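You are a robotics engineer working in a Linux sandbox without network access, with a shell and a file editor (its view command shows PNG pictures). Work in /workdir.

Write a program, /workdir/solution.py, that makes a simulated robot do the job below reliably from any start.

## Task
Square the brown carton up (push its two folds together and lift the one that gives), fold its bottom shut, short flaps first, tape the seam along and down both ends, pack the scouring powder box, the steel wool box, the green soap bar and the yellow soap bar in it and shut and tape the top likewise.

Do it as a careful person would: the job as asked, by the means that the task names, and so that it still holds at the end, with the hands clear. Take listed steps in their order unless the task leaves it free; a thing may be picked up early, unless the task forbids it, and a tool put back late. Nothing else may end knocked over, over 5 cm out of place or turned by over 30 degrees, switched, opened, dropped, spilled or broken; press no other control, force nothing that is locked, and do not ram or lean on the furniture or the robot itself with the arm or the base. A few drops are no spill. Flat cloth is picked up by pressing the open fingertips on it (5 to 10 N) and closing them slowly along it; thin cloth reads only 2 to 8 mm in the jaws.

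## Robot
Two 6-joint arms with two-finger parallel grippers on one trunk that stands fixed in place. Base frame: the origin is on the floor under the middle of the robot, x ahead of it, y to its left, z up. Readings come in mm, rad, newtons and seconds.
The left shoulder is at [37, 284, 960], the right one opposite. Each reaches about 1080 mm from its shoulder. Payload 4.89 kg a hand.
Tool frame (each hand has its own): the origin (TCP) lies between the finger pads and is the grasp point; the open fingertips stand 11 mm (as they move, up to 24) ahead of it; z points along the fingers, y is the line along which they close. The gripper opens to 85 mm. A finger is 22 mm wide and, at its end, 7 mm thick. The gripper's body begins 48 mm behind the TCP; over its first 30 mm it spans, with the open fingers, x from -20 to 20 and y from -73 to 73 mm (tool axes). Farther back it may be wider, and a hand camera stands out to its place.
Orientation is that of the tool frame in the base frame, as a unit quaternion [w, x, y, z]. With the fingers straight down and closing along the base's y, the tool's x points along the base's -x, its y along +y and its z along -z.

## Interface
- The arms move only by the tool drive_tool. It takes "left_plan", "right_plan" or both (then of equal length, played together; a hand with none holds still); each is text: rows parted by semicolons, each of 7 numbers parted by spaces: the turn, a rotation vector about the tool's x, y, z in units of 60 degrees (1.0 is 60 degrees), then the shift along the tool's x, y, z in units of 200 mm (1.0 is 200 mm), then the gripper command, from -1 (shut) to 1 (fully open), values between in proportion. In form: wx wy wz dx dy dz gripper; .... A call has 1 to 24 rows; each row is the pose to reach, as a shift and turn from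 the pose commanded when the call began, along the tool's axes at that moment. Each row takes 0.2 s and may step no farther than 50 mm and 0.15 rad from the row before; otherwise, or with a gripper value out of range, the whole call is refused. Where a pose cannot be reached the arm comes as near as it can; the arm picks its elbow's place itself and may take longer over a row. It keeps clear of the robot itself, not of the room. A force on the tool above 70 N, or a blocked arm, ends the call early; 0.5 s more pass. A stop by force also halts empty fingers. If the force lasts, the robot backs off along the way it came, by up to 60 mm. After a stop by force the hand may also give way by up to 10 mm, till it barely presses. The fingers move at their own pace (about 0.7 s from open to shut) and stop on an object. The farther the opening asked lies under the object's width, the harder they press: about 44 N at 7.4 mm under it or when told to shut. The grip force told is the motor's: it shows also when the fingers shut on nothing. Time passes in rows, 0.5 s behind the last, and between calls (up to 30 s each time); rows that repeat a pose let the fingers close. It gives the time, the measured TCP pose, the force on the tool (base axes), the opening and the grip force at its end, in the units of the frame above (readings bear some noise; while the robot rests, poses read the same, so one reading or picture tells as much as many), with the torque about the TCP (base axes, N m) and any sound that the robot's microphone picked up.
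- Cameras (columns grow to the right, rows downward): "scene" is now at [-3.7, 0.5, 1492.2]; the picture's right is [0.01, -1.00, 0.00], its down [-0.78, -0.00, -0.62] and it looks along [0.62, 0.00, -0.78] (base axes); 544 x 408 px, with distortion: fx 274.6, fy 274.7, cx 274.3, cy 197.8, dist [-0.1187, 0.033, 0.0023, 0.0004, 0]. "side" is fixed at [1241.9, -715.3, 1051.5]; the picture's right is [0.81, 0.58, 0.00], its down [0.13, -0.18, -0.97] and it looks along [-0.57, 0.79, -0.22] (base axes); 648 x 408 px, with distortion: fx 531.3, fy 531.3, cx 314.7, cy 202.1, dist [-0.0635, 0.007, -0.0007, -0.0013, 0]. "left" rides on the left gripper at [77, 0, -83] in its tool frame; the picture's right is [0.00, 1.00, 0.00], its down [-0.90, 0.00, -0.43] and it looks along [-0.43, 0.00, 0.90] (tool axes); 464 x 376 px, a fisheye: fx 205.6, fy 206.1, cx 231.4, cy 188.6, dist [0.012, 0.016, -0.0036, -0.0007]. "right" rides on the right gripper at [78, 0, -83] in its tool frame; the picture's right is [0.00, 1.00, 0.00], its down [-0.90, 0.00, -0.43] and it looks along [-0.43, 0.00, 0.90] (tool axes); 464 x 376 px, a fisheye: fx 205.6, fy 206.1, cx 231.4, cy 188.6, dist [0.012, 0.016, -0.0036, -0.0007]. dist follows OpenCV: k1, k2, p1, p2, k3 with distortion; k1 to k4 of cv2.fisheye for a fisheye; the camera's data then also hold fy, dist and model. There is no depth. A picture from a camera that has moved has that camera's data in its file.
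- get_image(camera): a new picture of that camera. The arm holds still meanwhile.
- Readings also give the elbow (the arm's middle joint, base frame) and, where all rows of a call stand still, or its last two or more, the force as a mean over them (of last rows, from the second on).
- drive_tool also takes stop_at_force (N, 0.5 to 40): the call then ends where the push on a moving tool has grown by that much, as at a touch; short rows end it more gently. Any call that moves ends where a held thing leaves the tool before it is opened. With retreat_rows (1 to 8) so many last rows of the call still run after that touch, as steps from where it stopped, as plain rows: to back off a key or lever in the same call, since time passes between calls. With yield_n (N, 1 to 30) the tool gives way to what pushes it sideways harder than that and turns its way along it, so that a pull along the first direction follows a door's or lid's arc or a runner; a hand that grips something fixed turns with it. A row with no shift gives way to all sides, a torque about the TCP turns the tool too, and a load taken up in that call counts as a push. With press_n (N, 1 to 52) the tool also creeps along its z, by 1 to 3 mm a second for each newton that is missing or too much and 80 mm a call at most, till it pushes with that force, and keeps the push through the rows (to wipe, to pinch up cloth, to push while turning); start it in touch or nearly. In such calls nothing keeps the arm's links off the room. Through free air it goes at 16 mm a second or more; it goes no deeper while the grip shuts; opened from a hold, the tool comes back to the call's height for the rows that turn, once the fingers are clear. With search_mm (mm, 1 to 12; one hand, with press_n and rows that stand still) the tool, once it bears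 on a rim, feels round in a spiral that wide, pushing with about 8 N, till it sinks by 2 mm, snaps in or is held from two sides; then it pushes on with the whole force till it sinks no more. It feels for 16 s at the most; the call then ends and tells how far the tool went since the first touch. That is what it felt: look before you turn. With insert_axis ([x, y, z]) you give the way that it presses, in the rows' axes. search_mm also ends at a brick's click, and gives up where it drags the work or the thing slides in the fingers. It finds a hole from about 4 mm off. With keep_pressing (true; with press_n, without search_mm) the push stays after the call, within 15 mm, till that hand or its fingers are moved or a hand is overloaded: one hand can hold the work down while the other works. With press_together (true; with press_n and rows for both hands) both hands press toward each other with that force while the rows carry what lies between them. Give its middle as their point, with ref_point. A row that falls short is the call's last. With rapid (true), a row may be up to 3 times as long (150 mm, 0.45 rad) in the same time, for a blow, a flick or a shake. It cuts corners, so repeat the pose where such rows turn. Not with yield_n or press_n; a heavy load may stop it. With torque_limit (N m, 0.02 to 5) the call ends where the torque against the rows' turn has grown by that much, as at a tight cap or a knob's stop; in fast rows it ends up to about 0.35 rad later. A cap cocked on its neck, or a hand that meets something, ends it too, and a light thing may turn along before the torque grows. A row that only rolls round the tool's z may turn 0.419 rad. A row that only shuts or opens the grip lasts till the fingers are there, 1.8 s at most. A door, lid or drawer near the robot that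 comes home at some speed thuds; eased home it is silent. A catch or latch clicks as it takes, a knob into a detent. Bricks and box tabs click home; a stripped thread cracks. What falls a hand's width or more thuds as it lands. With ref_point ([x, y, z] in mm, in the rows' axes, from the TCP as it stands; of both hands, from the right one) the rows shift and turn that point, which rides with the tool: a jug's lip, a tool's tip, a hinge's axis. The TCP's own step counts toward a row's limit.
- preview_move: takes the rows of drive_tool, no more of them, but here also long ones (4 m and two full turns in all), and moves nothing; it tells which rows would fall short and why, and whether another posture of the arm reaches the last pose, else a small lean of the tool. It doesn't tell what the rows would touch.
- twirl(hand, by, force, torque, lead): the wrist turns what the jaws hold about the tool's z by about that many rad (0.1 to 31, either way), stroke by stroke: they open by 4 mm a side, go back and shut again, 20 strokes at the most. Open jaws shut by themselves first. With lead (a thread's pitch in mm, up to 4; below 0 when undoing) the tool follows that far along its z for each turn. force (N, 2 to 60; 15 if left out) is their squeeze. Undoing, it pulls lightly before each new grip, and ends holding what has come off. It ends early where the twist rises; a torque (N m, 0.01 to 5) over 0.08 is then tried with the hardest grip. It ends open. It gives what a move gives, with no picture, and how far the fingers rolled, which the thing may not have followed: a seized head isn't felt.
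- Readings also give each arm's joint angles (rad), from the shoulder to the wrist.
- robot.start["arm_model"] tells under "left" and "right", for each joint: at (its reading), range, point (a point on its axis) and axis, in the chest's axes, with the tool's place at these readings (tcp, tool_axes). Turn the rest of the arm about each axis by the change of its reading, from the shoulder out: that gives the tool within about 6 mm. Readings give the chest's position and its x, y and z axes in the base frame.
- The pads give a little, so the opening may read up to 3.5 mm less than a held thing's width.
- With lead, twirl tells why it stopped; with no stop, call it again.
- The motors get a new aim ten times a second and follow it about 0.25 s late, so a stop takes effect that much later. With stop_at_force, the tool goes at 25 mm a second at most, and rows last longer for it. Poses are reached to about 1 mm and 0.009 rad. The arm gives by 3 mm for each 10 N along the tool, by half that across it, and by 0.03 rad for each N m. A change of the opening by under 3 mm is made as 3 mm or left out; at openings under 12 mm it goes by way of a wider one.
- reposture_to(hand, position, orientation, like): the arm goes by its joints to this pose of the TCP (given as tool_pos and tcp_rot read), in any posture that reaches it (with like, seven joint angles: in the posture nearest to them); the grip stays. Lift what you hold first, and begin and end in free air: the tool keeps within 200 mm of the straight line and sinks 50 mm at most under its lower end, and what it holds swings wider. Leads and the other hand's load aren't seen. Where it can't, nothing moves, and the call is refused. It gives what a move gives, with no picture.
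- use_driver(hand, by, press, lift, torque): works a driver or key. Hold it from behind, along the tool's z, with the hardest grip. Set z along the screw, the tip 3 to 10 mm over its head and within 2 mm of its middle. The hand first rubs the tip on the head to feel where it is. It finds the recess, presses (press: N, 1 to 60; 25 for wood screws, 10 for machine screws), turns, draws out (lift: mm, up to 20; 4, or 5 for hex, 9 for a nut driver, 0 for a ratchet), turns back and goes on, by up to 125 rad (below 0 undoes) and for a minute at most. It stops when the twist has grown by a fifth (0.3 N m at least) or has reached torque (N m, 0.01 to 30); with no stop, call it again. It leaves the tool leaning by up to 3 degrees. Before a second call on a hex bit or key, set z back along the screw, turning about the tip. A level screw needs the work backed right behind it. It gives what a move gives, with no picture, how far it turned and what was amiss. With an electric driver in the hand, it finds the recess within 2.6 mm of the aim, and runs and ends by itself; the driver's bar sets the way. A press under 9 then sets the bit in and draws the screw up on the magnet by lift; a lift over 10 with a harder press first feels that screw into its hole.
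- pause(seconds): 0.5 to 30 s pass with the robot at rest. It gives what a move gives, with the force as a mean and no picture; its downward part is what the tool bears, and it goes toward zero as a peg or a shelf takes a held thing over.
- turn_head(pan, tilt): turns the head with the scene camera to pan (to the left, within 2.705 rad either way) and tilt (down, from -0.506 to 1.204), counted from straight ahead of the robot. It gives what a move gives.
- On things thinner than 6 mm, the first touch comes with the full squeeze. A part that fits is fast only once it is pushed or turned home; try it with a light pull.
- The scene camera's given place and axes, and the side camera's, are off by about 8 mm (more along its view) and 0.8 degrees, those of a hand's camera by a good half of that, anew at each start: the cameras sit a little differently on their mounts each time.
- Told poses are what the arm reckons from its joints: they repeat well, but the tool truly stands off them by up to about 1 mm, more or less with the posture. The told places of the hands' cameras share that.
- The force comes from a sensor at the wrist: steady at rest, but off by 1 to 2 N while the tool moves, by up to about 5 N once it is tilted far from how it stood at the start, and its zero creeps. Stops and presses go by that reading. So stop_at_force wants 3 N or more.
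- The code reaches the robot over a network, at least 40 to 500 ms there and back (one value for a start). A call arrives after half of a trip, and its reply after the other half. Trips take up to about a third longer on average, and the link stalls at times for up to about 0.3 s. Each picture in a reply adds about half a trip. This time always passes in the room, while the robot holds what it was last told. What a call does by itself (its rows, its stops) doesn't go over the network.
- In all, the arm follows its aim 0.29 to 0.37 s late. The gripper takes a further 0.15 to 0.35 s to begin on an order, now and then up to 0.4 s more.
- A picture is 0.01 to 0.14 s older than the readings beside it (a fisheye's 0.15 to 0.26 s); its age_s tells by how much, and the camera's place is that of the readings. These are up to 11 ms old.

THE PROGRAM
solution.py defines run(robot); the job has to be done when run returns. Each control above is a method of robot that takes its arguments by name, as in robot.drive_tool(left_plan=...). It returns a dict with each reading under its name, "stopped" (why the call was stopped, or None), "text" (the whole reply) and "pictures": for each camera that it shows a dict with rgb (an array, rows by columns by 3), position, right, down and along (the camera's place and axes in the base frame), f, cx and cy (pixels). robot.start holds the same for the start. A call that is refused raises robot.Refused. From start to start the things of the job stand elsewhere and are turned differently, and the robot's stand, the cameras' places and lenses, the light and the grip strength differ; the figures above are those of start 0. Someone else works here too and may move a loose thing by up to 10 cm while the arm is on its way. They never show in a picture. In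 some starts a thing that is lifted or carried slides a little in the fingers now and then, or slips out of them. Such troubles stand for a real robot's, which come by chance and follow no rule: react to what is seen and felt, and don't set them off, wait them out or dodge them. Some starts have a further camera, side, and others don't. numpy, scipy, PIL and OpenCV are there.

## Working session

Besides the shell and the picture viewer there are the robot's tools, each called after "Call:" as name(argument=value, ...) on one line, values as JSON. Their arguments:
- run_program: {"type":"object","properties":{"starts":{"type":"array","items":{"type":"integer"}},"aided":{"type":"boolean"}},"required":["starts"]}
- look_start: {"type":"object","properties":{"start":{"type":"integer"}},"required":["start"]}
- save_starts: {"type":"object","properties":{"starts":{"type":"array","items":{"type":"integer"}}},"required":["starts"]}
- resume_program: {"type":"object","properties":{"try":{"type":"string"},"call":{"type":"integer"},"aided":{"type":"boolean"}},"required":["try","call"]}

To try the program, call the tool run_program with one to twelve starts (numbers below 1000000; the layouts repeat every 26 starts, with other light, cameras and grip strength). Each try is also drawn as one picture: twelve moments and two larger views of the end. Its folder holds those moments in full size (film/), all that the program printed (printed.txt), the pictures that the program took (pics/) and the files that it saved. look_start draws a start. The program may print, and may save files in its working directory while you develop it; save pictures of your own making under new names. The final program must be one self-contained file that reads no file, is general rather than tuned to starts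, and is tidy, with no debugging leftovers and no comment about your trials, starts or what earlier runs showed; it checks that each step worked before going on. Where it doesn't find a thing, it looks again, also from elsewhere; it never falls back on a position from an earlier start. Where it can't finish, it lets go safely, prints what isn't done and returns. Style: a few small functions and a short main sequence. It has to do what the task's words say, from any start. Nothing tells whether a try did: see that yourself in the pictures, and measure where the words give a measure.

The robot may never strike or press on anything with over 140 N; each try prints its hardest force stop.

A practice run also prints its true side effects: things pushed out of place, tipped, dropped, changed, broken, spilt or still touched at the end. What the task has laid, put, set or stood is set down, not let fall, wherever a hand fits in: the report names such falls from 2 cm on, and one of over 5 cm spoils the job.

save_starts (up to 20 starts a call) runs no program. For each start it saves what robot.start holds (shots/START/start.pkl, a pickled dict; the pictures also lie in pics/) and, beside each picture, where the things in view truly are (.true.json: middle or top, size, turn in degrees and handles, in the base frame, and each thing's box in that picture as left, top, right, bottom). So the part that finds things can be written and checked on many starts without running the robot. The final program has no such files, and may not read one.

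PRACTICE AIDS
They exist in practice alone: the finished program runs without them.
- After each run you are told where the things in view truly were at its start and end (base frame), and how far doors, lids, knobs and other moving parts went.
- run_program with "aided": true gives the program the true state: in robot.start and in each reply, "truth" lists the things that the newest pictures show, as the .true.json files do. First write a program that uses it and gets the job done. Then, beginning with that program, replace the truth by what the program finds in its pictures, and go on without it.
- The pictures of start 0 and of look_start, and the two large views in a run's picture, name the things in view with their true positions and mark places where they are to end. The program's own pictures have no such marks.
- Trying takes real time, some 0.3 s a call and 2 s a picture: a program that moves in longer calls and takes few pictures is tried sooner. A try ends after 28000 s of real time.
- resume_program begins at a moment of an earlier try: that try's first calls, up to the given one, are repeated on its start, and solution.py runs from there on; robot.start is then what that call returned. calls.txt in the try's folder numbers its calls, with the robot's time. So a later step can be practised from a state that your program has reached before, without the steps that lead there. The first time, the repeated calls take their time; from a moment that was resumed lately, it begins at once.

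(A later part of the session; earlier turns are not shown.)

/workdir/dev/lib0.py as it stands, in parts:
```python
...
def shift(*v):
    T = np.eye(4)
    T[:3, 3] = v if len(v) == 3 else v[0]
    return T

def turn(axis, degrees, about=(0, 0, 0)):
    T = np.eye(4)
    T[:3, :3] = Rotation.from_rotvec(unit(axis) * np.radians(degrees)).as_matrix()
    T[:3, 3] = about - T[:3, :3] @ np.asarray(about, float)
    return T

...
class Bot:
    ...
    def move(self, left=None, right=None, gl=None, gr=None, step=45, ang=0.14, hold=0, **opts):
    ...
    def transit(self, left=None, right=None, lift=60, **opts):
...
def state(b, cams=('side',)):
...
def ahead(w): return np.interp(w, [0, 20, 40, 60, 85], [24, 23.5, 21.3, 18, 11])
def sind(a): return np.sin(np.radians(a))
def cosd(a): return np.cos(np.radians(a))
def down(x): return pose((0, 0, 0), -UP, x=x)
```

```bash
cd /workdir && cat dev/lib0.py && cat dev/e4.py && cat dev/show.py && cat dev/util.py && ls runs
```

```text
import time
import numpy as np
import cv2
from scipy.spatial.transform import Rotation

UP = np.array([0.0, 0.0, 1.0])
np.set_printoptions(precision=2, suppress=True, linewidth=200)

def unit(v):
    v = np.asarray(v, float)
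    return v / np.linalg.norm(v)

def pose(p, z, x=None, y=None):
    z = unit(z)
    if x is None:
        x = np.cross(y, z)
    y = unit(np.cross(z, x))
    T = np.eye(4)
    T[:3, 0], T[:3, 1], T[:3, 2], T[:3, 3] = np.cross(y, z), y, z, p
    return T

def shift(*v):
    T = np.eye(4)
    T[:3, 3] = v if len(v) == 3 else v[0]
    return T

def turn(axis, degrees, about=(0, 0, 0)):
    T = np.eye(4)
    T[:3, :3] = Rotation.from_rotvec(unit(axis) * np.radians(degrees)).as_matrix()
    T[:3, 3] = about - T[:3, :3] @ np.asarray(about, float)
    return T

inv = np.linalg.inv
X, Y, Z = np.eye(3)

def at(T, *p):
    p = np.asarray(p if len(p) == 3 else p[0], float)
    return p @ T[:3, :3].T + T[:3, 3]

def rotvec(R):
    return Rotation.from_matrix(R[:3, :3]).as_rotvec()

def between(A, B, s):
    T = np.eye(4)
    T[:3, :3] = A[:3, :3] @ Rotation.from_rotvec(s * rotvec(A[:3, :3].T @ B[:3, :3])).as_matrix()
    T[:3, 3] = A[:3, 3] + s * (B[:3, 3] - A[:3, 3])
    return T

def gap(A, B):
    return np.linalg.norm(A[:3, 3] - B[:3, 3]), np.linalg.norm(rotvec(A[:3, :3].T @ B[:3, :3]))

def ik(side, T, flip=1):
    m = np.array([1, -1 if side == 'left' else 1, 1])
    x, z = T[:3, 0] * m, T[:3, 2] * m
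    w = T[:3, 3] * m - 242 * z - (60, -420, 960)
    rho = np.hypot(w[0], w[1])
    if rho < 140: return None
    q1 = np.arctan2(w[1], w[0]) - np.arcsin(134 / rho)
    e, n = np.array([np.cos(q1), np.sin(q1), 0]), np.array([-np.sin(q1), np.cos(q1), 0])
    a = flip * unit(np.cross(z, n))
    q6 = flip * np.arccos(np.clip(z @ n, -1, 1))
    q7 = np.arctan2(np.cross(-a, x) @ z, -a @ x)
    p = w - 100 * a
    r, h = p @ e, p[2]
    c = (r * r + h * h - 425 ** 2 - 392 ** 2) / (2 * 425 * 392)
    if abs(c) > 1: return None
    q4 = np.arccos(c)
    q2 = np.arctan2(r, h) - np.arctan2(392 * np.sin(q4), 425 + 392 * c)
    q5 = (q2 + q4 - np.arctan2(-a[2], a @ e) + 1.33) % (2 * np.pi) - 1.33
    return np.array([q1, q2, 0, q4, q5, q6, q7])

def fk(side, q):
    e, n = np.array([np.cos(q[0]), np.sin(q[0]), 0]), np.array([-np.sin(q[0]), np.cos(q[0]), 0])
    out = lambda t: np.sin(t) * e + np.cos(t) * UP
    a = out(q[1] + q[3] - q[4] + np.pi / 2)
    z = np.cross(n, a) * np.sin(q[5]) + n * np.cos(q[5])
    x = -a * np.cos(q[6]) + np.cross(z, -a) * np.sin(q[6])
    p = (60, -420, 960) + 425 * out(q[1]) + 392 * out(q[1] + q[3]) + 134 * n + 100 * a + 242 * z
    m = np.array([1, -1 if side == 'left' else 1, 1])
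    return pose(p * m, z * m, x=x * m)

CAM = pose((77.5, 0, -83), (-0.43, 0, 0.9), x=(0, 1, 0))

class Bot:
    def __init__(self, robot):
        self.robot = robot
        self.reply = robot.start
        self.aim = {s: self.measured(s) for s in ('left', 'right')}
        self.grip = {s: (0 if self.reply[s + '_gripper_force'] > 5 else min(85, self.reply[s + '_gripper_width'])) for s in ('left', 'right')}
        self.T = {}
        self.note(robot.start)
        self.t0 = time.time()

    def note(self, r):
        if 'left_tool_pos' in r: self.reply = r
        for t in r.get('truth') or []:
            self.T[t['name']] = t
        return r

    def measured(self, s):
        T = shift(self.reply[s + '_tool_pos'])
        T[:3, :3] = Rotation.from_quat(self.reply[s + '_tcp_rot'], scalar_first=True).as_matrix()
        return T

    def force(self, s):
        return np.array(self.reply[s + '_wrist_force'])

    def look(self, cam):
        r = self.note(self.robot.get_image(camera=cam))
        return r['pictures'][cam]

    def send(self, rows, **opts):
        plans = {}
        for s, lst in rows.items():
            B = inv(self.aim[s])
            plans[s + '_plan'] = '; '.join(' '.join('%.5f' % v for v in (*(rotvec(B @ T) / np.radians(60)), *((B @ T)[:3, 3] / 200), np.clip(g / 42.5 - 1, -1, 1))) for T, g in lst)
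        r = self.note(self.robot.drive_tool(**plans, **opts))
        msg = 't=%.1f n=%d' % (r['time'], len(lst))
        for s, lst in rows.items():
            self.aim[s], self.grip[s] = lst[-1]
            M = self.measured(s)
            msg += ' | %s p%s err%s %.3f F%s w%.1f' % (s[0], M[:3, 3].round(0), (M[:3, 3] - self.aim[s][:3, 3]).round(1), gap(M, self.aim[s])[1], self.force(s), r[s + '_gripper_width'])
            if r['stopped'] or opts.get('press_n') or opts.get('yield_n'):
                self.aim[s] = M
        extra = {k: v for k, v in r.items() if k not in self.robot.start and k not in ('truth',) and 'joints allow' not in k and not k.startswith('stopped') and 'mean force' not in k}
        print(msg, (r['stopped'] or '').replace('the force on the tool changed by as much as was asked; the commanded pose now lies on the row\'s line, as far along as the tool got','touch'), extra or '')
        assert not any('out of reach' in k for k in r), 'reach'
        return r

    def move(self, left=None, right=None, gl=None, gr=None, step=45, ang=0.14, hold=0, **opts):
        paths = {}
        for s, p, g in (('left', left, gl), ('right', right, gr)):
            if p is None and g is None: continue
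            p = [self.aim[s]] if p is None else [p] if isinstance(p, np.ndarray) and p.ndim == 2 else list(p)
            paths[s] = [self.aim[s]] + p
        grip = {'left': self.grip['left'] if gl is None else gl, 'right': self.grip['right'] if gr is None else gr}
        n = max(map(len, paths.values()))
        for s in paths: paths[s] += [paths[s][-1]] * (n - len(paths[s]))
        rows = {s: [] for s in paths}
        for i in range(n - 1):
            k = max(1, int(np.ceil(max(max(gap(p[i], p[i + 1])[0] / step, gap(p[i], p[i + 1])[1] / ang) for p in paths.values()) - 1e-6)))
            for s, p in paths.items():
                rows[s] += [(between(p[i], p[i + 1], (j + 1) / k), grip[s]) for j in range(k)]
        for s in rows: rows[s] += [rows[s][-1]] * hold
        n = len(rows[s])
        for i in range(0, n, 24):
            r = self.send({s: v[i:i + 24] for s, v in rows.items()}, **opts)
            if r['stopped']: break
        return r

    def transit(self, left=None, right=None, lift=60, **opts):
        paths = {}
        for s, T in (('left', left), ('right', right)):
            if T is None: continue
            flip = np.sign(self.reply[s + '_joint angles'][5])
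            qa, qb = ik(s, shift(0, 0, lift) @ self.aim[s], flip), ik(s, shift(0, 0, lift) @ T, flip)
            assert qa is not None and qb is not None, 'unreachable'
            paths[s] = [fk(s, qa + (qb - qa) * t) for t in np.linspace(0, 1, 7)] + [T]
        return self.move(**paths, **opts)

    def go(self, s, path=None, g=None, **opts):
        return self.move(**{s: path, 'g' + s[0]: g}, **opts)

def cam_pose(eye, target, x):
    """Tool pose with the hand camera at eye looking at target; x: rough tool x."""
    z = unit(np.asarray(target, float) - eye)
    return pose(eye, z, y=-np.asarray(x, float)) @ inv(CAM)

def state(b, cams=('side',)):
    b.T = {}
    for c in cams: b.look(c)
    out = []
    for n, t in sorted(b.T.items()):
        if 'now' in t and abs(t['now']) > 0.05: out.append('%s=%.1f' % (''.join(w[:2] for w in n.split()[2:4]), t['now']))
        elif n in SHOW: out.append('%s %s y%s t%s' % (n[-6:], t['centre'], t['yaw'], t['tilt']))
    print('   STATE', ' '.join(out))

SHOW = ['brown carton']

def ahead(w): return np.interp(w, [0, 20, 40, 60, 85], [24, 23.5, 21.3, 18, 11])
def sind(a): return np.sin(np.radians(a))
def cosd(a): return np.cos(np.radians(a))
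def down(x): return pose((0, 0, 0), -UP, x=x)
def flat_frame(b):
    state(b, ('scene', 'side', 'left'))
    c = b.T['brown carton']; w = b.T['brown carton back wall']
    yaw = np.degrees(np.arctan2(*(np.array(w['pivot']) - c['centre'])[1::-1])) if w['now'] > 120 else c['yaw']
    return shift(c['centre'][0], c['centre'][1], 747) @ turn(Z, yaw) @ shift(-110, 0, 0)

def run(robot):
    b = Bot(robot)
    F = flat_frame(b)
    S = shift(220, 0, 13) @ down(Y*0+(1,0,0)) @ shift(0, 0, -ahead(85))
    b.transit(right=shift(0,0,8) @ F @ S, gr=85)
    b.move(right=shift(0,0,-4) @ F @ S, step=6, hold=1)
    F2 = shift(730, -20, 747) @ turn(Z, -68)
    b.move(right=shift(0,0,-4) @ F2 @ S, step=15, ang=0.05)
    b.move(right=shift(0,0,60) @ F2 @ S)
    F = flat_frame(b)
    print('wanted', F2[:2,3], -68, 'got', F[:2,3], np.degrees(np.arctan2(F[1,0],F[0,0])))
    def L(t): return F @ shift(-3, 0, 1.5 + 22 * sind(t)) @ turn(Y, -t) @ down(-X) @ shift(11, 0, -ahead(40))
    def R(x, z, t=0): return F @ shift(x, 0, z) @ turn(Y, t) @ down(X) @ shift(11, 0, 10 - ahead(40))
    b.transit(left=L(0), right=R(378, 11.5), gl=40, gr=40)
    b.move(right=R(350, 11.5), stop_at_force=5, step=3)
    x0 = at(inv(F) @ b.aim['right'], -11, 0, 0)[0]; print(x0)
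    b.move(right=[R(x0 - 6, 12), R(x0 - 12, 23)], step=4)
    for d in (15, 18, 21, 24, 28):
        b.move(right=R(x0 - d, 23), hold=1); state(b)
        if b.T['brown carton back wall']['now'] < 176: break
    def arc(th, pre=0):
        c = np.array([220 + 150*cosd(th), 150*sind(th)])
        u = unit(c)
        p = np.array([x0 - 370, 4.5]) + c + u * (pre + np.interp(th, [7, 12, 20, 40, 90], [-19, -13, -8, -3, 3]))
        return R(p[0], p[1] - np.interp(th, [30, 90], [0, 5]), -np.degrees(np.arctan2(u[1], u[0])) + 3)
    ts = [12, 16, 20, 25, 30, 40, 50, 60, 70, 80, 90, 98]
    b.move(right=[arc(t) for t in ts], left=[L(np.interp(t, [35, 98], [0, 36])) for t in ts], step=20, hold=1)
    state(b)
    b.move(right=[arc(98, 10), arc(70, 35), arc(35, 40)], step=30)
    F = flat_frame(b)
    P = F @ shift(110, -114, 4) @ turn(X, 42) @ down(-Y) @ shift(-11, 0, -ahead(40))
    def push(th, r=135):
        p = np.array([220, 4]) + r * np.array([cosd(th), sind(th)]) + 4 * np.array([sind(th), -cosd(th)])
        if th < 90: p = np.array([220 + 150 * cosd(th) + 4 * sind(th), 4 + 150 * sind(th) - 15])
        return R(p[0], p[1] + 10)
    b.transit(left=shift(0,0,8) @ P, right=shift(F[:3,0]*15) @ push(36), lift=40)
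    b.move(left=shift(0,0,-10) @ P, stop_at_force=5, step=3)
    b.move(left=shift(0,0,-5) @ b.aim['left'])
    b.move(right=[push(t) for t in np.linspace(40, 146, 16)], hold=1)
    state(b)
    b.move(right=[push(t) for t in np.linspace(140, 70, 8)])
    state(b)
import sys; sys.path.insert(0,'/workdir/dev')
from util import *
# usage: show.py run cols scale sel...   sel: cam:idx (idx python index or slice)
run=sys.argv[1]
if run=='last': run=sorted(glob.glob('/workdir/runs/*'))[-1]
else: run=sorted(glob.glob(f'/workdir/runs/{run}*'))[-1]
ims=[]
for s in sys.argv[4:]:
    cam,idx=s.split(':',1); crop=None
    if '@' in idx: idx,crop=idx.split('@'); crop=list(map(int,crop.split(',')))
    fs=sorted(glob.glob(f'{run}/film/*.png')) if cam=='film' else sorted(glob.glob(f'{run}/pics/*_{cam}.png'),key=lambda f:int(f.split('/')[-1].split('_')[0]))
    r=eval(f'fs[{idx}]'); r=r if isinstance(r,list) else [r]
    for f in r:
        im=np.array(Image.open(f).convert('RGB'))
        if crop: im=im[crop[1]:crop[3],crop[0]:crop[2]].copy()
        im=cv2.resize(im,None,fx=float(sys.argv[3]),fy=float(sys.argv[3]),interpolation=cv2.INTER_AREA if float(sys.argv[3])<1 else cv2.INTER_CUBIC)
        cv2.putText(im,f.split('/')[-1][:-4],(3,12),0,0.4,(0,255,255),1); ims.append(im)
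sheet(ims,int(sys.argv[2]),'/workdir/tmp/a.png')
import json,glob,pickle,numpy as np,cv2
from PIL import Image
def truth(i):
    T={}
    for f in glob.glob(f'/workdir/shots/{i}/pics/*.true.json'):
        for t in json.load(open(f))['things']: T[t['name']]=t
    return T
def start(i): return pickle.load(open(f'/workdir/shots/{i}/start.pkl','rb'))
def loadpic(path):
    p=json.load(open(path[:-4]+'.json'))
    for k in('position','right','down','along','dist'): p[k]=np.array(p[k],float)
    p['rgb']=np.array(Image.open(path).convert('RGB')); return p
def project(p,P):
    P=np.asarray(P,float); d=(P-p['position'])@np.array([p['right'],p['down'],p['along']]).T
    k=p['dist']
    if p['model']=='fisheye':
        r=np.hypot(d[...,0],d[...,1])+1e-9; t=np.arctan2(r,d[...,2]); t2=t*t
        s=t*(1+t2*(k[0]+t2*(k[1]+t2*(k[2]+t2*k[3]))))/r
        s=np.where(t<1.45,s,1e3)
        x,y=d[...,0]*s,d[...,1]*s
    else:
        z=np.maximum(d[...,2],1e-3);a,b=d[...,0]/z,d[...,1]/z; r2=a*a+b*b
        s=1+r2*(k[0]+r2*(k[1]+r2*k[4]))
        x=a*s+2*k[2]*a*b+k[3]*(r2+2*a*a); y=b*s+k[2]*(r2+2*b*b)+2*k[3]*a*b
    return np.stack([p['cx']+p['f']*x,p['cy']+p['fy']*y],-1)
def plane(p,o,u,v,w,h):
    I,J=np.meshgrid(np.arange(w),np.arange(h))
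    P=np.array(o,float)+I[...,None]*np.array(u,float)+J[...,None]*np.array(v,float)
    m=np.clip(project(p,P),-1e4,1e4).astype(np.float32)
    return cv2.remap(p['rgb'],m[...,0],m[...,1],cv2.INTER_CUBIC)
def sheet(ims,cols,path,scale=1):
    ims=[np.array(Image.open(i).convert('RGB')) if isinstance(i,str) else i for i in ims]
    if scale!=1: ims=[cv2.resize(i,None,fx=scale,fy=scale,interpolation=cv2.INTER_AREA if scale<1 else cv2.INTER_CUBIC) for i in ims]
    h=max(i.shape[0] for i in ims);w=max(i.shape[1] for i in ims)
    rows=-(-len(ims)//cols); W=np.zeros((rows*h,cols*w,3),np.uint8)
    for j,i in enumerate(ims): W[h*(j//cols):h*(j//cols)+i.shape[0],w*(j%cols):w*(j%cols)+i.shape[1]]=i
    Image.fromarray(W).save(path)
003_start10
004_start10
005_start10
006_start10
007_start10
008_start10
009_start10
010_start10
011_start10
012_start10
013_start10
014_start10
015_start10
016_start10
```

```bash
cd /workdir && python3 dev/show.py 016 4 0.5 film:: && cat runs/016_start10/calls.txt | cut -c1-200 && cat runs/016_start10/printed.txt | cut -c1-260
```

```text
1 0.2 s get_image
2 0.8 s get_image
3 1.5 s get_image
4 7.2 s drive_tool
5 8.8 s drive_tool
6 11.3 s drive_tool
7 12.8 s drive_tool
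8 13.3 s get_image
9 13.9 s get_image
10 14.5 s get_image
11 19.0 s drive_tool
12 21.0 s drive_tool
13 23.3 s drive_tool
14 24.8 s drive_tool
15 25.2 s get_image
16 26.9 s drive_tool
17 27.3 s get_image
18 29.0 s drive_tool
19 29.5 s get_image
20 34.8 s drive_tool
21 35.2 s get_image
22 38.4 s drive_tool
23 38.9 s get_image
24 39.5 s get_image
25 40.1 s get_image
26 45.3 s drive_tool
27 46.9 s drive_tool
28 48.2 s drive_tool
29 52.7 s drive_tool
30 53.1 s get_image
31 56.0 s drive_tool
32 56.5 s get_image
   STATE carton [706.0, -158.0, 749.0] y-83.0 t0 bawa=178.0 lewa=2.0
t=7.2 n=22 | r p[ 720. -267.  780.] err[0.4 0.6 0.8] 0.003 F[0.1 0.1 0. ] w85.1  
t=8.8 n=3 | r p[ 720. -266.  770.] err[0.3 0.7 3.2] 0.003 F[-1.2 -0.2  7.6] w85.5  
t=11.3 n=7 | r p[ 812. -225.  770.] err[-0.5 -1.1  2.7] 0.006 F[-3.6 -3.4  8.1] w85.8  
t=12.8 n=2 | r p[ 813. -224.  831.] err[0.2 0.2 0.4] 0.002 F[ 0.1  0.  -0.5] w85.1  
   STATE carton [744.0, -143.0, 749.0] y-71.0 t0 bato=0.5 bawa=178.0 lewa=2.0
wanted [730. -20.] -68 got [707.7  -39.16] -70.7307056015312
t=19.0 n=16 | l p[703. -26. 770.] err[-0.1  0.1 -0.3] 0.002 F[ 0.5 -0.3 -0.2] w40.0 | r p[ 836. -406.  770.] err[-0.5  0.4 -0.1] 0.006 F[-0.2  0.2 -0.2] w40.0  
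t=21.0 n=10 | r p[ 833. -399.  770.] err[  6.5 -19.    0.2] 0.003 F[-0.5  0.1  0.3] w40.0 stopped in row 6 (right hand): touch 
370.0337815492216
t=23.3 n=6 | r p[ 831. -393.  781.] err[ 1.5 -5.4  0. ] 0.013 F[  3.6 -12.5  -0.4] w39.6  
t=24.8 n=2 | r p[ 830. -392.  782.] err[ 2. -7.  1.] 0.015 F[  4.8 -15.8  -0.1] w39.6  
   STATE carton [742.0, -136.0, 752.0] y-71.0 t2 bato=0.5 bawa=178.0 lewa=2.0
t=26.9 n=2 | r p[ 830. -390.  782.] err[ 2.7 -8.5  0.9] 0.022 F[  5.8 -19.6  -0.3] w39.6  
   STATE carton [742.0, -135.0, 753.0] y-71.0 t2 bato=0.5 bawa=178.0 lewa=2.0
t=29.0 n=2 | r p[ 830. -388.  784.] err[ 3.2 -9.4  2.2] 0.023 F[  6.7 -23.    1.1] w39.6  
   STATE carton [742.0, -134.0, 749.0] y-71.0 t0 bato=0.5 bawa=173.0 lewa=7.0
t=34.8 n=20 | l p[699. -16. 772.] err[-0.4  0.3 -0.6] 0.006 F[ 2.3  1.7 -1.9] w40.0 | r p[ 776. -232.  913.] err[0.6 0.4 0.7] 0.008 F[ 0.4 -0.7  1.2] w40.0  
   STATE carton [743.0, -139.0, 756.0] y-71.0 t4 bato=0.5 bawa=78.9 frto=0.1 lewa=101.1
t=38.4 n=9 | r p[ 835. -404.  859.] err[ 0.2 -0.4 -0.2] 0.007 F[ 0.   0.6 -0.6] w40.0  
   STATE carton [744.0, -140.0, 753.0] y-71.0 t2 bato=0.5 bawa=138.5 frto=0.1 lewa=41.5
t=45.3 n=20 | l p[ 631. -180.  781.] err[ 0.1 -0.3 -0.9] 0.001 F[-0.4 -0.7  2. ] w40.0 | r p[ 830. -386.  846.] err[ 0.6 -0.1  0.2] 0.005 F[-0.1  0.1 -0.1] w40.0  
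t=46.9 n=6 | l p[ 630. -179.  780.] err[-0.  -0.2 15.4] 0.003 F[0.  0.2 1.7] w40.0 stopped in row 3 (left hand): touch 
t=48.2 n=1 | l p[ 631. -180.  779.] err[ 0.1 -0.4  4.4] 0.006 F[-0.4  1.2  8.3] w40.0  
t=52.7 n=17 | r p[ 748. -150.  850.] err[ 0.1  1.  -1.2] 0.005 F[-0.3  0.   0.2] w40.0  
   STATE carton [748.0, -189.0, 749.0] y-58.0 t0 bato=0.5 bawa=178.0 frto=0.1 lebo=0.4 lewa=2.0
t=56.0 n=8 | r p[ 802. -306.  898.] err[ 0.2  0.5 -0.3] 0.003 F[-0.1 -0.1 -0.1] w40.0  
   STATE carton [748.0, -189.0, 749.0] y-58.0 t0 bato=0.5 bawa=178.0 frto=0.1 lebo=0.4 lewa=2.0
```

View /workdir/tmp/a.png

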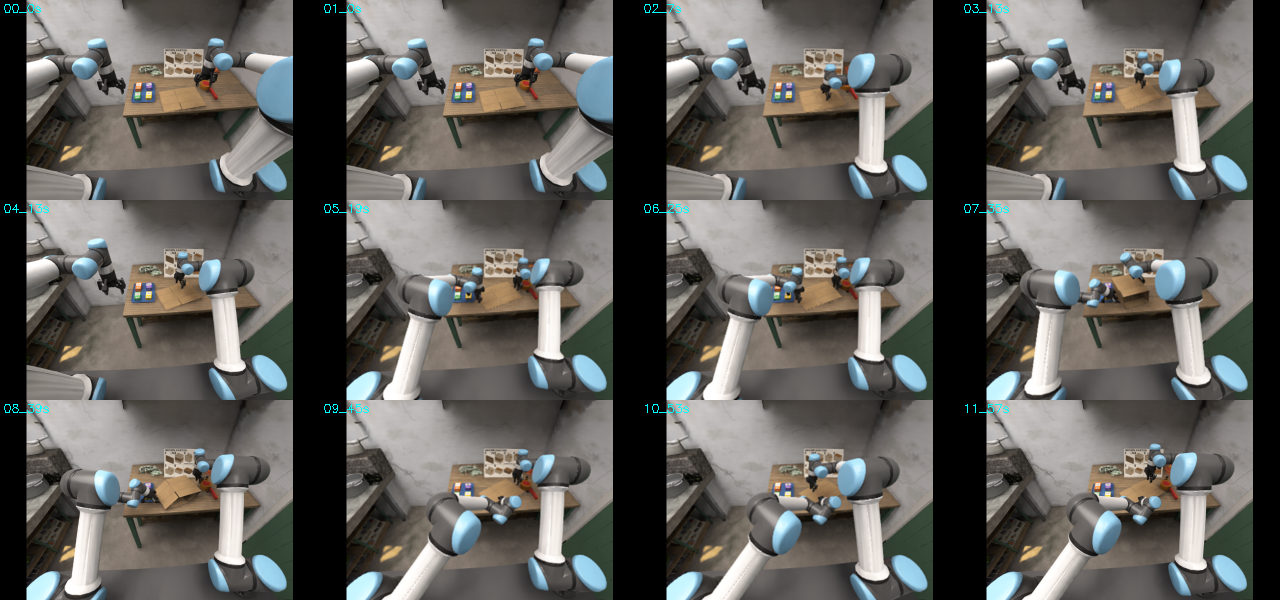

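```bash
cd /workdir && cat > dev/e5.py <<'EOF'
def flat_frame(b):
    state(b, ('scene', 'side', 'left'))
    c = b.T['brown carton']; w = b.T['brown carton back wall']
    yaw = np.degrees(np.arctan2(*(np.array(w['pivot']) - c['centre'])[1::-1])) if w['now'] > 120 else c['yaw']
    return shift(c['centre'][0], c['centre'][1], 747) @ turn(Z, yaw) @ shift(-110, 0, 0)

def run(robot):
    b = Bot(robot)
    F = flat_frame(b)
    def R(x, z, t=0): return F @ shift(x, 0, z) @ turn(Y, t) @ down(X) @ shift(11, 0, 10 - ahead(40))
    b.move(left=b.aim['left'] @ shift(0, 0, -200))
    F = flat_frame(b)
    P = F @ shift(110, -114, 4) @ turn(X, 42) @ down(-Y) @ shift(-11, 0, -ahead(40))
    def push(th, r=135):
        p = np.array([220, 4]) + r * np.array([cosd(th), sind(th)]) + 4 * np.array([sind(th), -cosd(th)])
        if th < 90: p = np.array([220 + 150 * cosd(th) + 4 * sind(th), 4 + 150 * sind(th) - 15])
        return R(p[0], p[1] + 10)
    b.transit(left=P @ shift(0, 0, -180), right=shift(F[:3,0]*15) @ push(36), lift=30)
    b.move(left=[shift(0,0,8) @ P])
    state(b, ('side', 'left'))
    b.move(left=shift(0,0,-10) @ P, stop_at_force=5, step=3)
    b.move(left=shift(0,0,-6) @ b.aim['left'])
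    b.move(right=[push(t) for t in np.linspace(40, 100, 9)], hold=1)
    state(b, ('side', 'left'))
    b.move(right=[push(t) for t in np.linspace(100, 146, 7)], hold=1)
    state(b, ('side', 'left'))
    b.move(right=[push(t) for t in np.linspace(140, 70, 8)])
    state(b, ('side', 'left'))
EOF
cat dev/lib0.py dev/e5.py > solution.py
```

```text
(no output)
```

Call:
resume_program(try="016_start10", call=22, aided=true)

```text
start 10: the program crashed; ended at 49 s after 8 calls; force stops 0; side effects: none; picture: runs/017_start10/film.png
truly, at the start (base frame, mm): brown carton middle [706.0, -158.0, 749.0], turned -83.0 degrees; scouring powder box middle [884.0, 152.0, 770.0], turned -92.0 degrees; brown carton inside top [662.0, -164.0, 826.0], turned -83.0 degrees; steel wool box middle [882.0, 52.0, 769.0], turned -88.0 degrees; green soap bar middle [760.0, 154.0, 766.0], turned -89.0 degrees; yellow soap bar middle [758.0, 54.0, 766.0], turned -94.0 degrees; brown carton back bottom flap middle [636.0, -318.0, 758.0], turned to 0.0 degrees (shut 90.0, open 0.0); brown carton right bottom flap middle [644.0, -352.0, 752.0], turned to -0.0 degrees (shut 90.0, open 0.0); brown carton back wall middle [724.0, -307.0, 758.0], turned to 178.0 degrees (shut 90.0, open 0.0); brown carton front bottom flap middle [618.0, -169.0, 749.0], turned to 0.0 degrees (shut 90.0, open 0.0); brown carton left bottom flap middle [618.0, -134.0, 755.0], turned to 0.0 degrees (shut 90.0, open 0.0); brown carton back top flap middle [813.0, -296.0, 758.0], turned to 0.0 degrees (shut 90.0, open 0.0); brown carton left wall middle [702.0, -123.0, 755.0], turned to 2.0 degrees (shut 90.0, open 0.0); red tape gun middle [817.0, -515.0, 776.0], turned 3.0 degrees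; brown carton left top flap middle [786.0, -113.0, 755.0], turned to 0.0 degrees (shut 90.0, open 0.0)
truly, at the end (base frame, mm): brown carton middle [744.0, -140.0, 749.0], turned -71.0 degrees; scouring powder box middle [883.0, 162.0, 770.0], turned -92.0 degrees; brown carton inside top [701.0, -155.0, 826.0], turned -71.0 degrees; steel wool box middle [881.0, 62.0, 769.0], turned -88.0 degrees; green soap bar middle [759.0, 164.0, 766.0], turned -89.0 degrees; yellow soap bar middle [757.0, 64.0, 766.0], turned -94.0 degrees; brown carton right wall middle [799.0, -299.0, 799.0], turned to 41.0 degrees (shut 90.0, open 0.0); brown carton right bottom flap middle [718.0, -326.0, 799.0], turned to -0.0 degrees (shut 90.0, open 0.0); brown carton right top flap middle [879.0, -271.0, 799.0], turned to -0.1 degrees (shut 90.0, open 0.0); brown carton back wall middle [781.0, -247.0, 851.0], turned to 139.0 degrees (shut 90.0, open 0.0); red tape gun middle [817.0, -515.0, 776.0], turned 3.0 degrees; brown carton back bottom flap middle [697.0, -276.0, 851.0], turned to -0.0 degrees (shut 90.0, open 0.0); brown carton back top flap middle [865.0, -218.0, 851.0], turned to 0.5 degrees (shut 90.0, open 0.0); brown carton left bottom flap middle [645.0, -116.0, 802.0], turned to 0.0 degrees (shut 90.0, open 0.0); brown carton front bottom flap middle [660.0, -169.0, 749.0], turned to 0.0 degrees (shut 90.0, open 0.0); brown carton left wall middle [726.0, -88.0, 802.0], turned to 41.0 degrees (shut 90.0, open 0.0)
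truly, parts that move: brown carton back bottom flap turns from 90 (shut) to 0 (open) degrees: 0 at the start, 0 to 0 on the way, -0 at the end; brown carton right bottom flap turns from 90 (shut) to 0 (open) degrees: -0 at the start, -0 to -0 on the way, -0 at the end; brown carton back wall turns from 90 (shut) to 0 (open) degrees: 178 at the start, 78.9 to 178 on the way, 139 at the end; brown carton front bottom flap turns from 90 (shut) to 0 (open) degrees: 0 at the start, 0 to 0 on the way, 0 at the end; brown carton left bottom flap turns from 90 (shut) to 0 (open) degrees: 0 at the start, 0 to 0 on the way, 0 at the end; brown carton back top flap turns from 90 (shut) to 0 (open) degrees: 0 at the start, 0 to 0.5 on the way, 0.5 at the end; brown carton left wall turns from 90 (shut) to 0 (open) degrees: 2 at the start, 2 to 101.1 on the way, 41 at the end; brown carton left top flap turns from 90 (shut) to 0 (open) degrees: 0 at the start, 0 to 0 on the way, 0 at the end
   STATE carton [744.0, -140.0, 753.0] y-71.0 t2 bato=0.5 bawa=138.5 frto=0.1 lewa=41.5
t=42.3 n=5 | l p[660.  94. 934.] err[-0.1  0.5 -0.8] 0.003 F[ 1.9  1.3 -1.2] w40.0  
   STATE carton [744.0, -140.0, 749.0] y-71.0 t0 bato=0.5 bawa=139.0 lewa=41.0
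t=48.8 n=20 | l p[ 544. -185.  929.] err[26.9 33.2 21.4] 0.180 F[ 0.2  0.5 -0.6] w40.0 | r p[ 829. -387.  877.] err[-0.  -1.7 31.1] 0.025 F[0.2 0.2 0. ] w40.0  {'left hand out of reach, approached as far as the arm can': 'row 18 (row 18: the arm would meet the other arm; short by 18.0 mm and 0.07 rad)'}
Traceback (most recent call last):
  File "solution.py", line 201, in run
    b.transit(left=P @ shift(0, 0, -180), right=shift(F[:3,0]*15) @ push(36), lift=30)
    ~~~~~~~~~^^^^^^^^^^^^^^^^^^^^^^^^^^^^^^^^^^^^^^^^^^^^^^^^^^^^^^^^^^^^^^^^^^^^^^^^^
  File "solution.py", line 159, in transit
    return self.move(**paths, **opts)
           ~~~~~~~~~^^^^^^^^^^^^^^^^^
  File "solution.py", line 147, in move
    r = self.send({s: v[i:i + 24] for s, v in rows.items()}, **opts)
  File "solution.py", line 127, in send
    assert not any('out of reach' in k for k in r), 'reach'
           ^^^^^^^^^^^^^^^^^^^^^^^^^^^^^^^^^^^^^^^
AssertionError: reach
```

```bash
cd /workdir && sed -i 's/left=P @ shift(0, 0, -180), right=shift(F\[:3,0\]\*15) @ push(36), lift=30)/left=shift(-F[:3,0]*110) @ P @ shift(0, 0, -110), right=shift(F[:3,0]*15) @ push(36), lift=30)\n    b.move(left=P @ shift(0,0,-80))/' dev/e5.py && cat dev/lib0.py dev/e5.py > solution.py
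```

```text
(no output)
```

Call:
resume_program(try="016_start10", call=22, aided=true)

```text
start 10: the program ran to its end; ended at 70 s after 23 calls; force stops 0; side effects: carton right is still touched; carton front bottom is still touched; picture: runs/018_start10/film.png
truly, at the start (base frame, mm): brown carton middle [706.0, -158.0, 749.0], turned -83.0 degrees; scouring powder box middle [884.0, 152.0, 770.0], turned -92.0 degrees; brown carton inside top [662.0, -164.0, 826.0], turned -83.0 degrees; steel wool box middle [882.0, 52.0, 769.0], turned -88.0 degrees; green soap bar middle [760.0, 154.0, 766.0], turned -89.0 degrees; yellow soap bar middle [758.0, 54.0, 766.0], turned -94.0 degrees; brown carton back bottom flap middle [636.0, -318.0, 758.0], turned to 0.0 degrees (shut 90.0, open 0.0); brown carton right bottom flap middle [644.0, -352.0, 752.0], turned to -0.0 degrees (shut 90.0, open 0.0); brown carton back wall middle [724.0, -307.0, 758.0], turned to 178.0 degrees (shut 90.0, open 0.0); brown carton front bottom flap middle [618.0, -169.0, 749.0], turned to 0.0 degrees (shut 90.0, open 0.0); brown carton left bottom flap middle [618.0, -134.0, 755.0], turned to 0.0 degrees (shut 90.0, open 0.0); brown carton back top flap middle [813.0, -296.0, 758.0], turned to 0.0 degrees (shut 90.0, open 0.0); brown carton left wall middle [702.0, -123.0, 755.0], turned to 2.0 degrees (shut 90.0, open 0.0); red tape gun middle [817.0, -515.0, 776.0], turned 3.0 degrees; brown carton left top flap middle [786.0, -113.0, 755.0], turned to 0.0 degrees (shut 90.0, open 0.0)
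truly, at the end (base frame, mm): brown carton middle [743.0, -134.0, 750.0], turned -69.0 degrees; scouring powder box middle [883.0, 165.0, 770.0], turned -93.0 degrees; brown carton inside top [699.0, -150.0, 826.0], turned -69.0 degrees; steel wool box middle [880.0, 65.0, 769.0], turned -89.0 degrees; green soap bar middle [759.0, 168.0, 766.0], turned -89.0 degrees; yellow soap bar middle [756.0, 68.0, 766.0], turned -94.0 degrees; brown carton front bottom flap middle [660.0, -165.0, 749.0], turned to 1.2 degrees (shut 90.0, open 0.0); brown carton right wall middle [770.0, -212.0, 822.0], turned to 112.5 degrees (shut 90.0, open 0.0); brown carton right bottom flap middle [691.0, -242.0, 820.0], turned to -0.0 degrees (shut 90.0, open 0.0); brown carton right top flap middle [850.0, -182.0, 824.0], turned to -0.1 degrees (shut 90.0, open 0.0); brown carton back wall middle [720.0, -81.0, 892.0], turned to 67.6 degrees (shut 90.0, open 0.0); brown carton back bottom flap middle [637.0, -112.0, 890.0], turned to 0.0 degrees (shut 90.0, open 0.0); brown carton left bottom flap middle [613.0, -33.0, 819.0], turned to 0.0 degrees (shut 90.0, open 0.0); brown carton back top flap middle [803.0, -50.0, 895.0], turned to -1.3 degrees (shut 90.0, open 0.0); brown carton front top flap middle [826.0, -103.0, 752.0], turned to 0.1 degrees (shut 90.0, open 0.0); brown carton left wall middle [692.0, -3.0, 821.0], turned to 112.5 degrees (shut 90.0, open 0.0)
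truly, parts that move: brown carton back bottom flap turns from 90 (shut) to 0 (open) degrees: 0 at the start, 0 to 0 on the way, 0 at the end; brown carton right bottom flap turns from 90 (shut) to 0 (open) degrees: -0 at the start, -0 to -0 on the way, -0 at the end; brown carton back wall turns from 90 (shut) to 0 (open) degrees: 178 at the start, 45 to 178 on the way, 67.6 at the end; brown carton front bottom flap turns from 90 (shut) to 0 (open) degrees: 0 at the start, 0 to 1.2 on the way, 1.2 at the end; brown carton left bottom flap turns from 90 (shut) to 0 (open) degrees: 0 at the start, 0 to 0 on the way, 0 at the end; brown carton back top flap turns from 90 (shut) to 0 (open) degrees: 0 at the start, -4.6 to 0.5 on the way, -1.3 at the end; brown carton left wall turns from 90 (shut) to 0 (open) degrees: 2 at the start, 2 to 135 on the way, 112.5 at the end; brown carton left top flap turns from 90 (shut) to 0 (open) degrees: 0 at the start, 0 to 0 on the way, -0 at the end
   STATE carton [744.0, -140.0, 753.0] y-71.0 t2 bawa=138.5 frto=0.1 lewa=41.5 rito=-0.1 riwa=41.5
t=42.3 n=5 | l p[660.  95. 934.] err[-0.   0.6 -0.9] 0.003 F[ 1.9  1.3 -1.2] w40.0  
   STATE carton [744.0, -140.0, 749.0] y-71.0 t0 bato=0.5 bawa=139.0 lewa=41.0 rito=-0.1 riwa=41.0
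t=49.2 n=20 | l p[526. -99. 856.] err[0.9 0.4 0.3] 0.009 F[0.6 0.3 0.8] w40.0 | r p[ 828. -385.  846.] err[-0.5  0.6  0.8] 0.005 F[ 0.   0.2 -0.4] w40.0  
t=50.8 n=3 | l p[ 580. -197.  834.] err[0.3 0.1 0.9] 0.005 F[-0.2  0.2  0.4] w40.0  
t=52.3 n=2 | l p[ 631. -179.  782.] err[0.2 0.4 0.3] 0.006 F[-0.1  0.1  1.1] w40.0  
   STATE carton [744.0, -140.0, 749.0] y-71.0 t0 bato=0.5 bawa=139.0 lewa=41.0 rito=-0.1 riwa=41.0
t=55.7 n=6 | l p[ 631. -179.  774.] err[0.5 0.5 9.8] 0.003 F[0.3 0.3 2. ] w40.0 stopped in row 6 (left hand): touch 
t=57.0 n=1 | l p[ 631. -179.  774.] err[-0.1 -0.2  5.6] 0.007 F[-0.8  2.  11.3] w40.3  
t=60.1 n=10 | r p[ 776. -236.  906.] err[-1.4  0.2  0.4] 0.003 F[ 0.3 -1.2 -0.8] w40.0  
   STATE carton [744.0, -140.0, 749.0] y-71.0 t0 bato=0.5 bawa=80.0 frto=0.1 lewa=100.0 rito=-0.1 riwa=100.0
t=64.6 n=8 | r p[ 750. -160.  870.] err[ 2.8 -8.8 18.6] 0.019 F[  3.6 -27.1  35.3] w43.3  
   STATE carton [743.0, -133.0, 749.0] y-69.0 t0 bato=-4.6 bawa=45.0 frto=0.1 lewa=135.0 rito=-0.1 riwa=135.0
t=68.1 n=8 | r p[ 765. -205.  896.] err[-36.4 101.6  -1.8] 0.003 F[-0.4 -0.1 -0.2] w39.6 stopped in row 4 (right hand): the held thing left the tool; the commanded pose is now the measured one 
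   STATE carton [743.0, -134.0, 750.0] y-69.0 t1 bato=-1.3 bawa=67.6 frbo=1.2 frto=0.1 lewa=112.5 rito=-0.1 riwa=112.5
```

```bash
cd /workdir && python3 dev/show.py last 2 1 side:-3: left:-2
```

```text
(no output)
```

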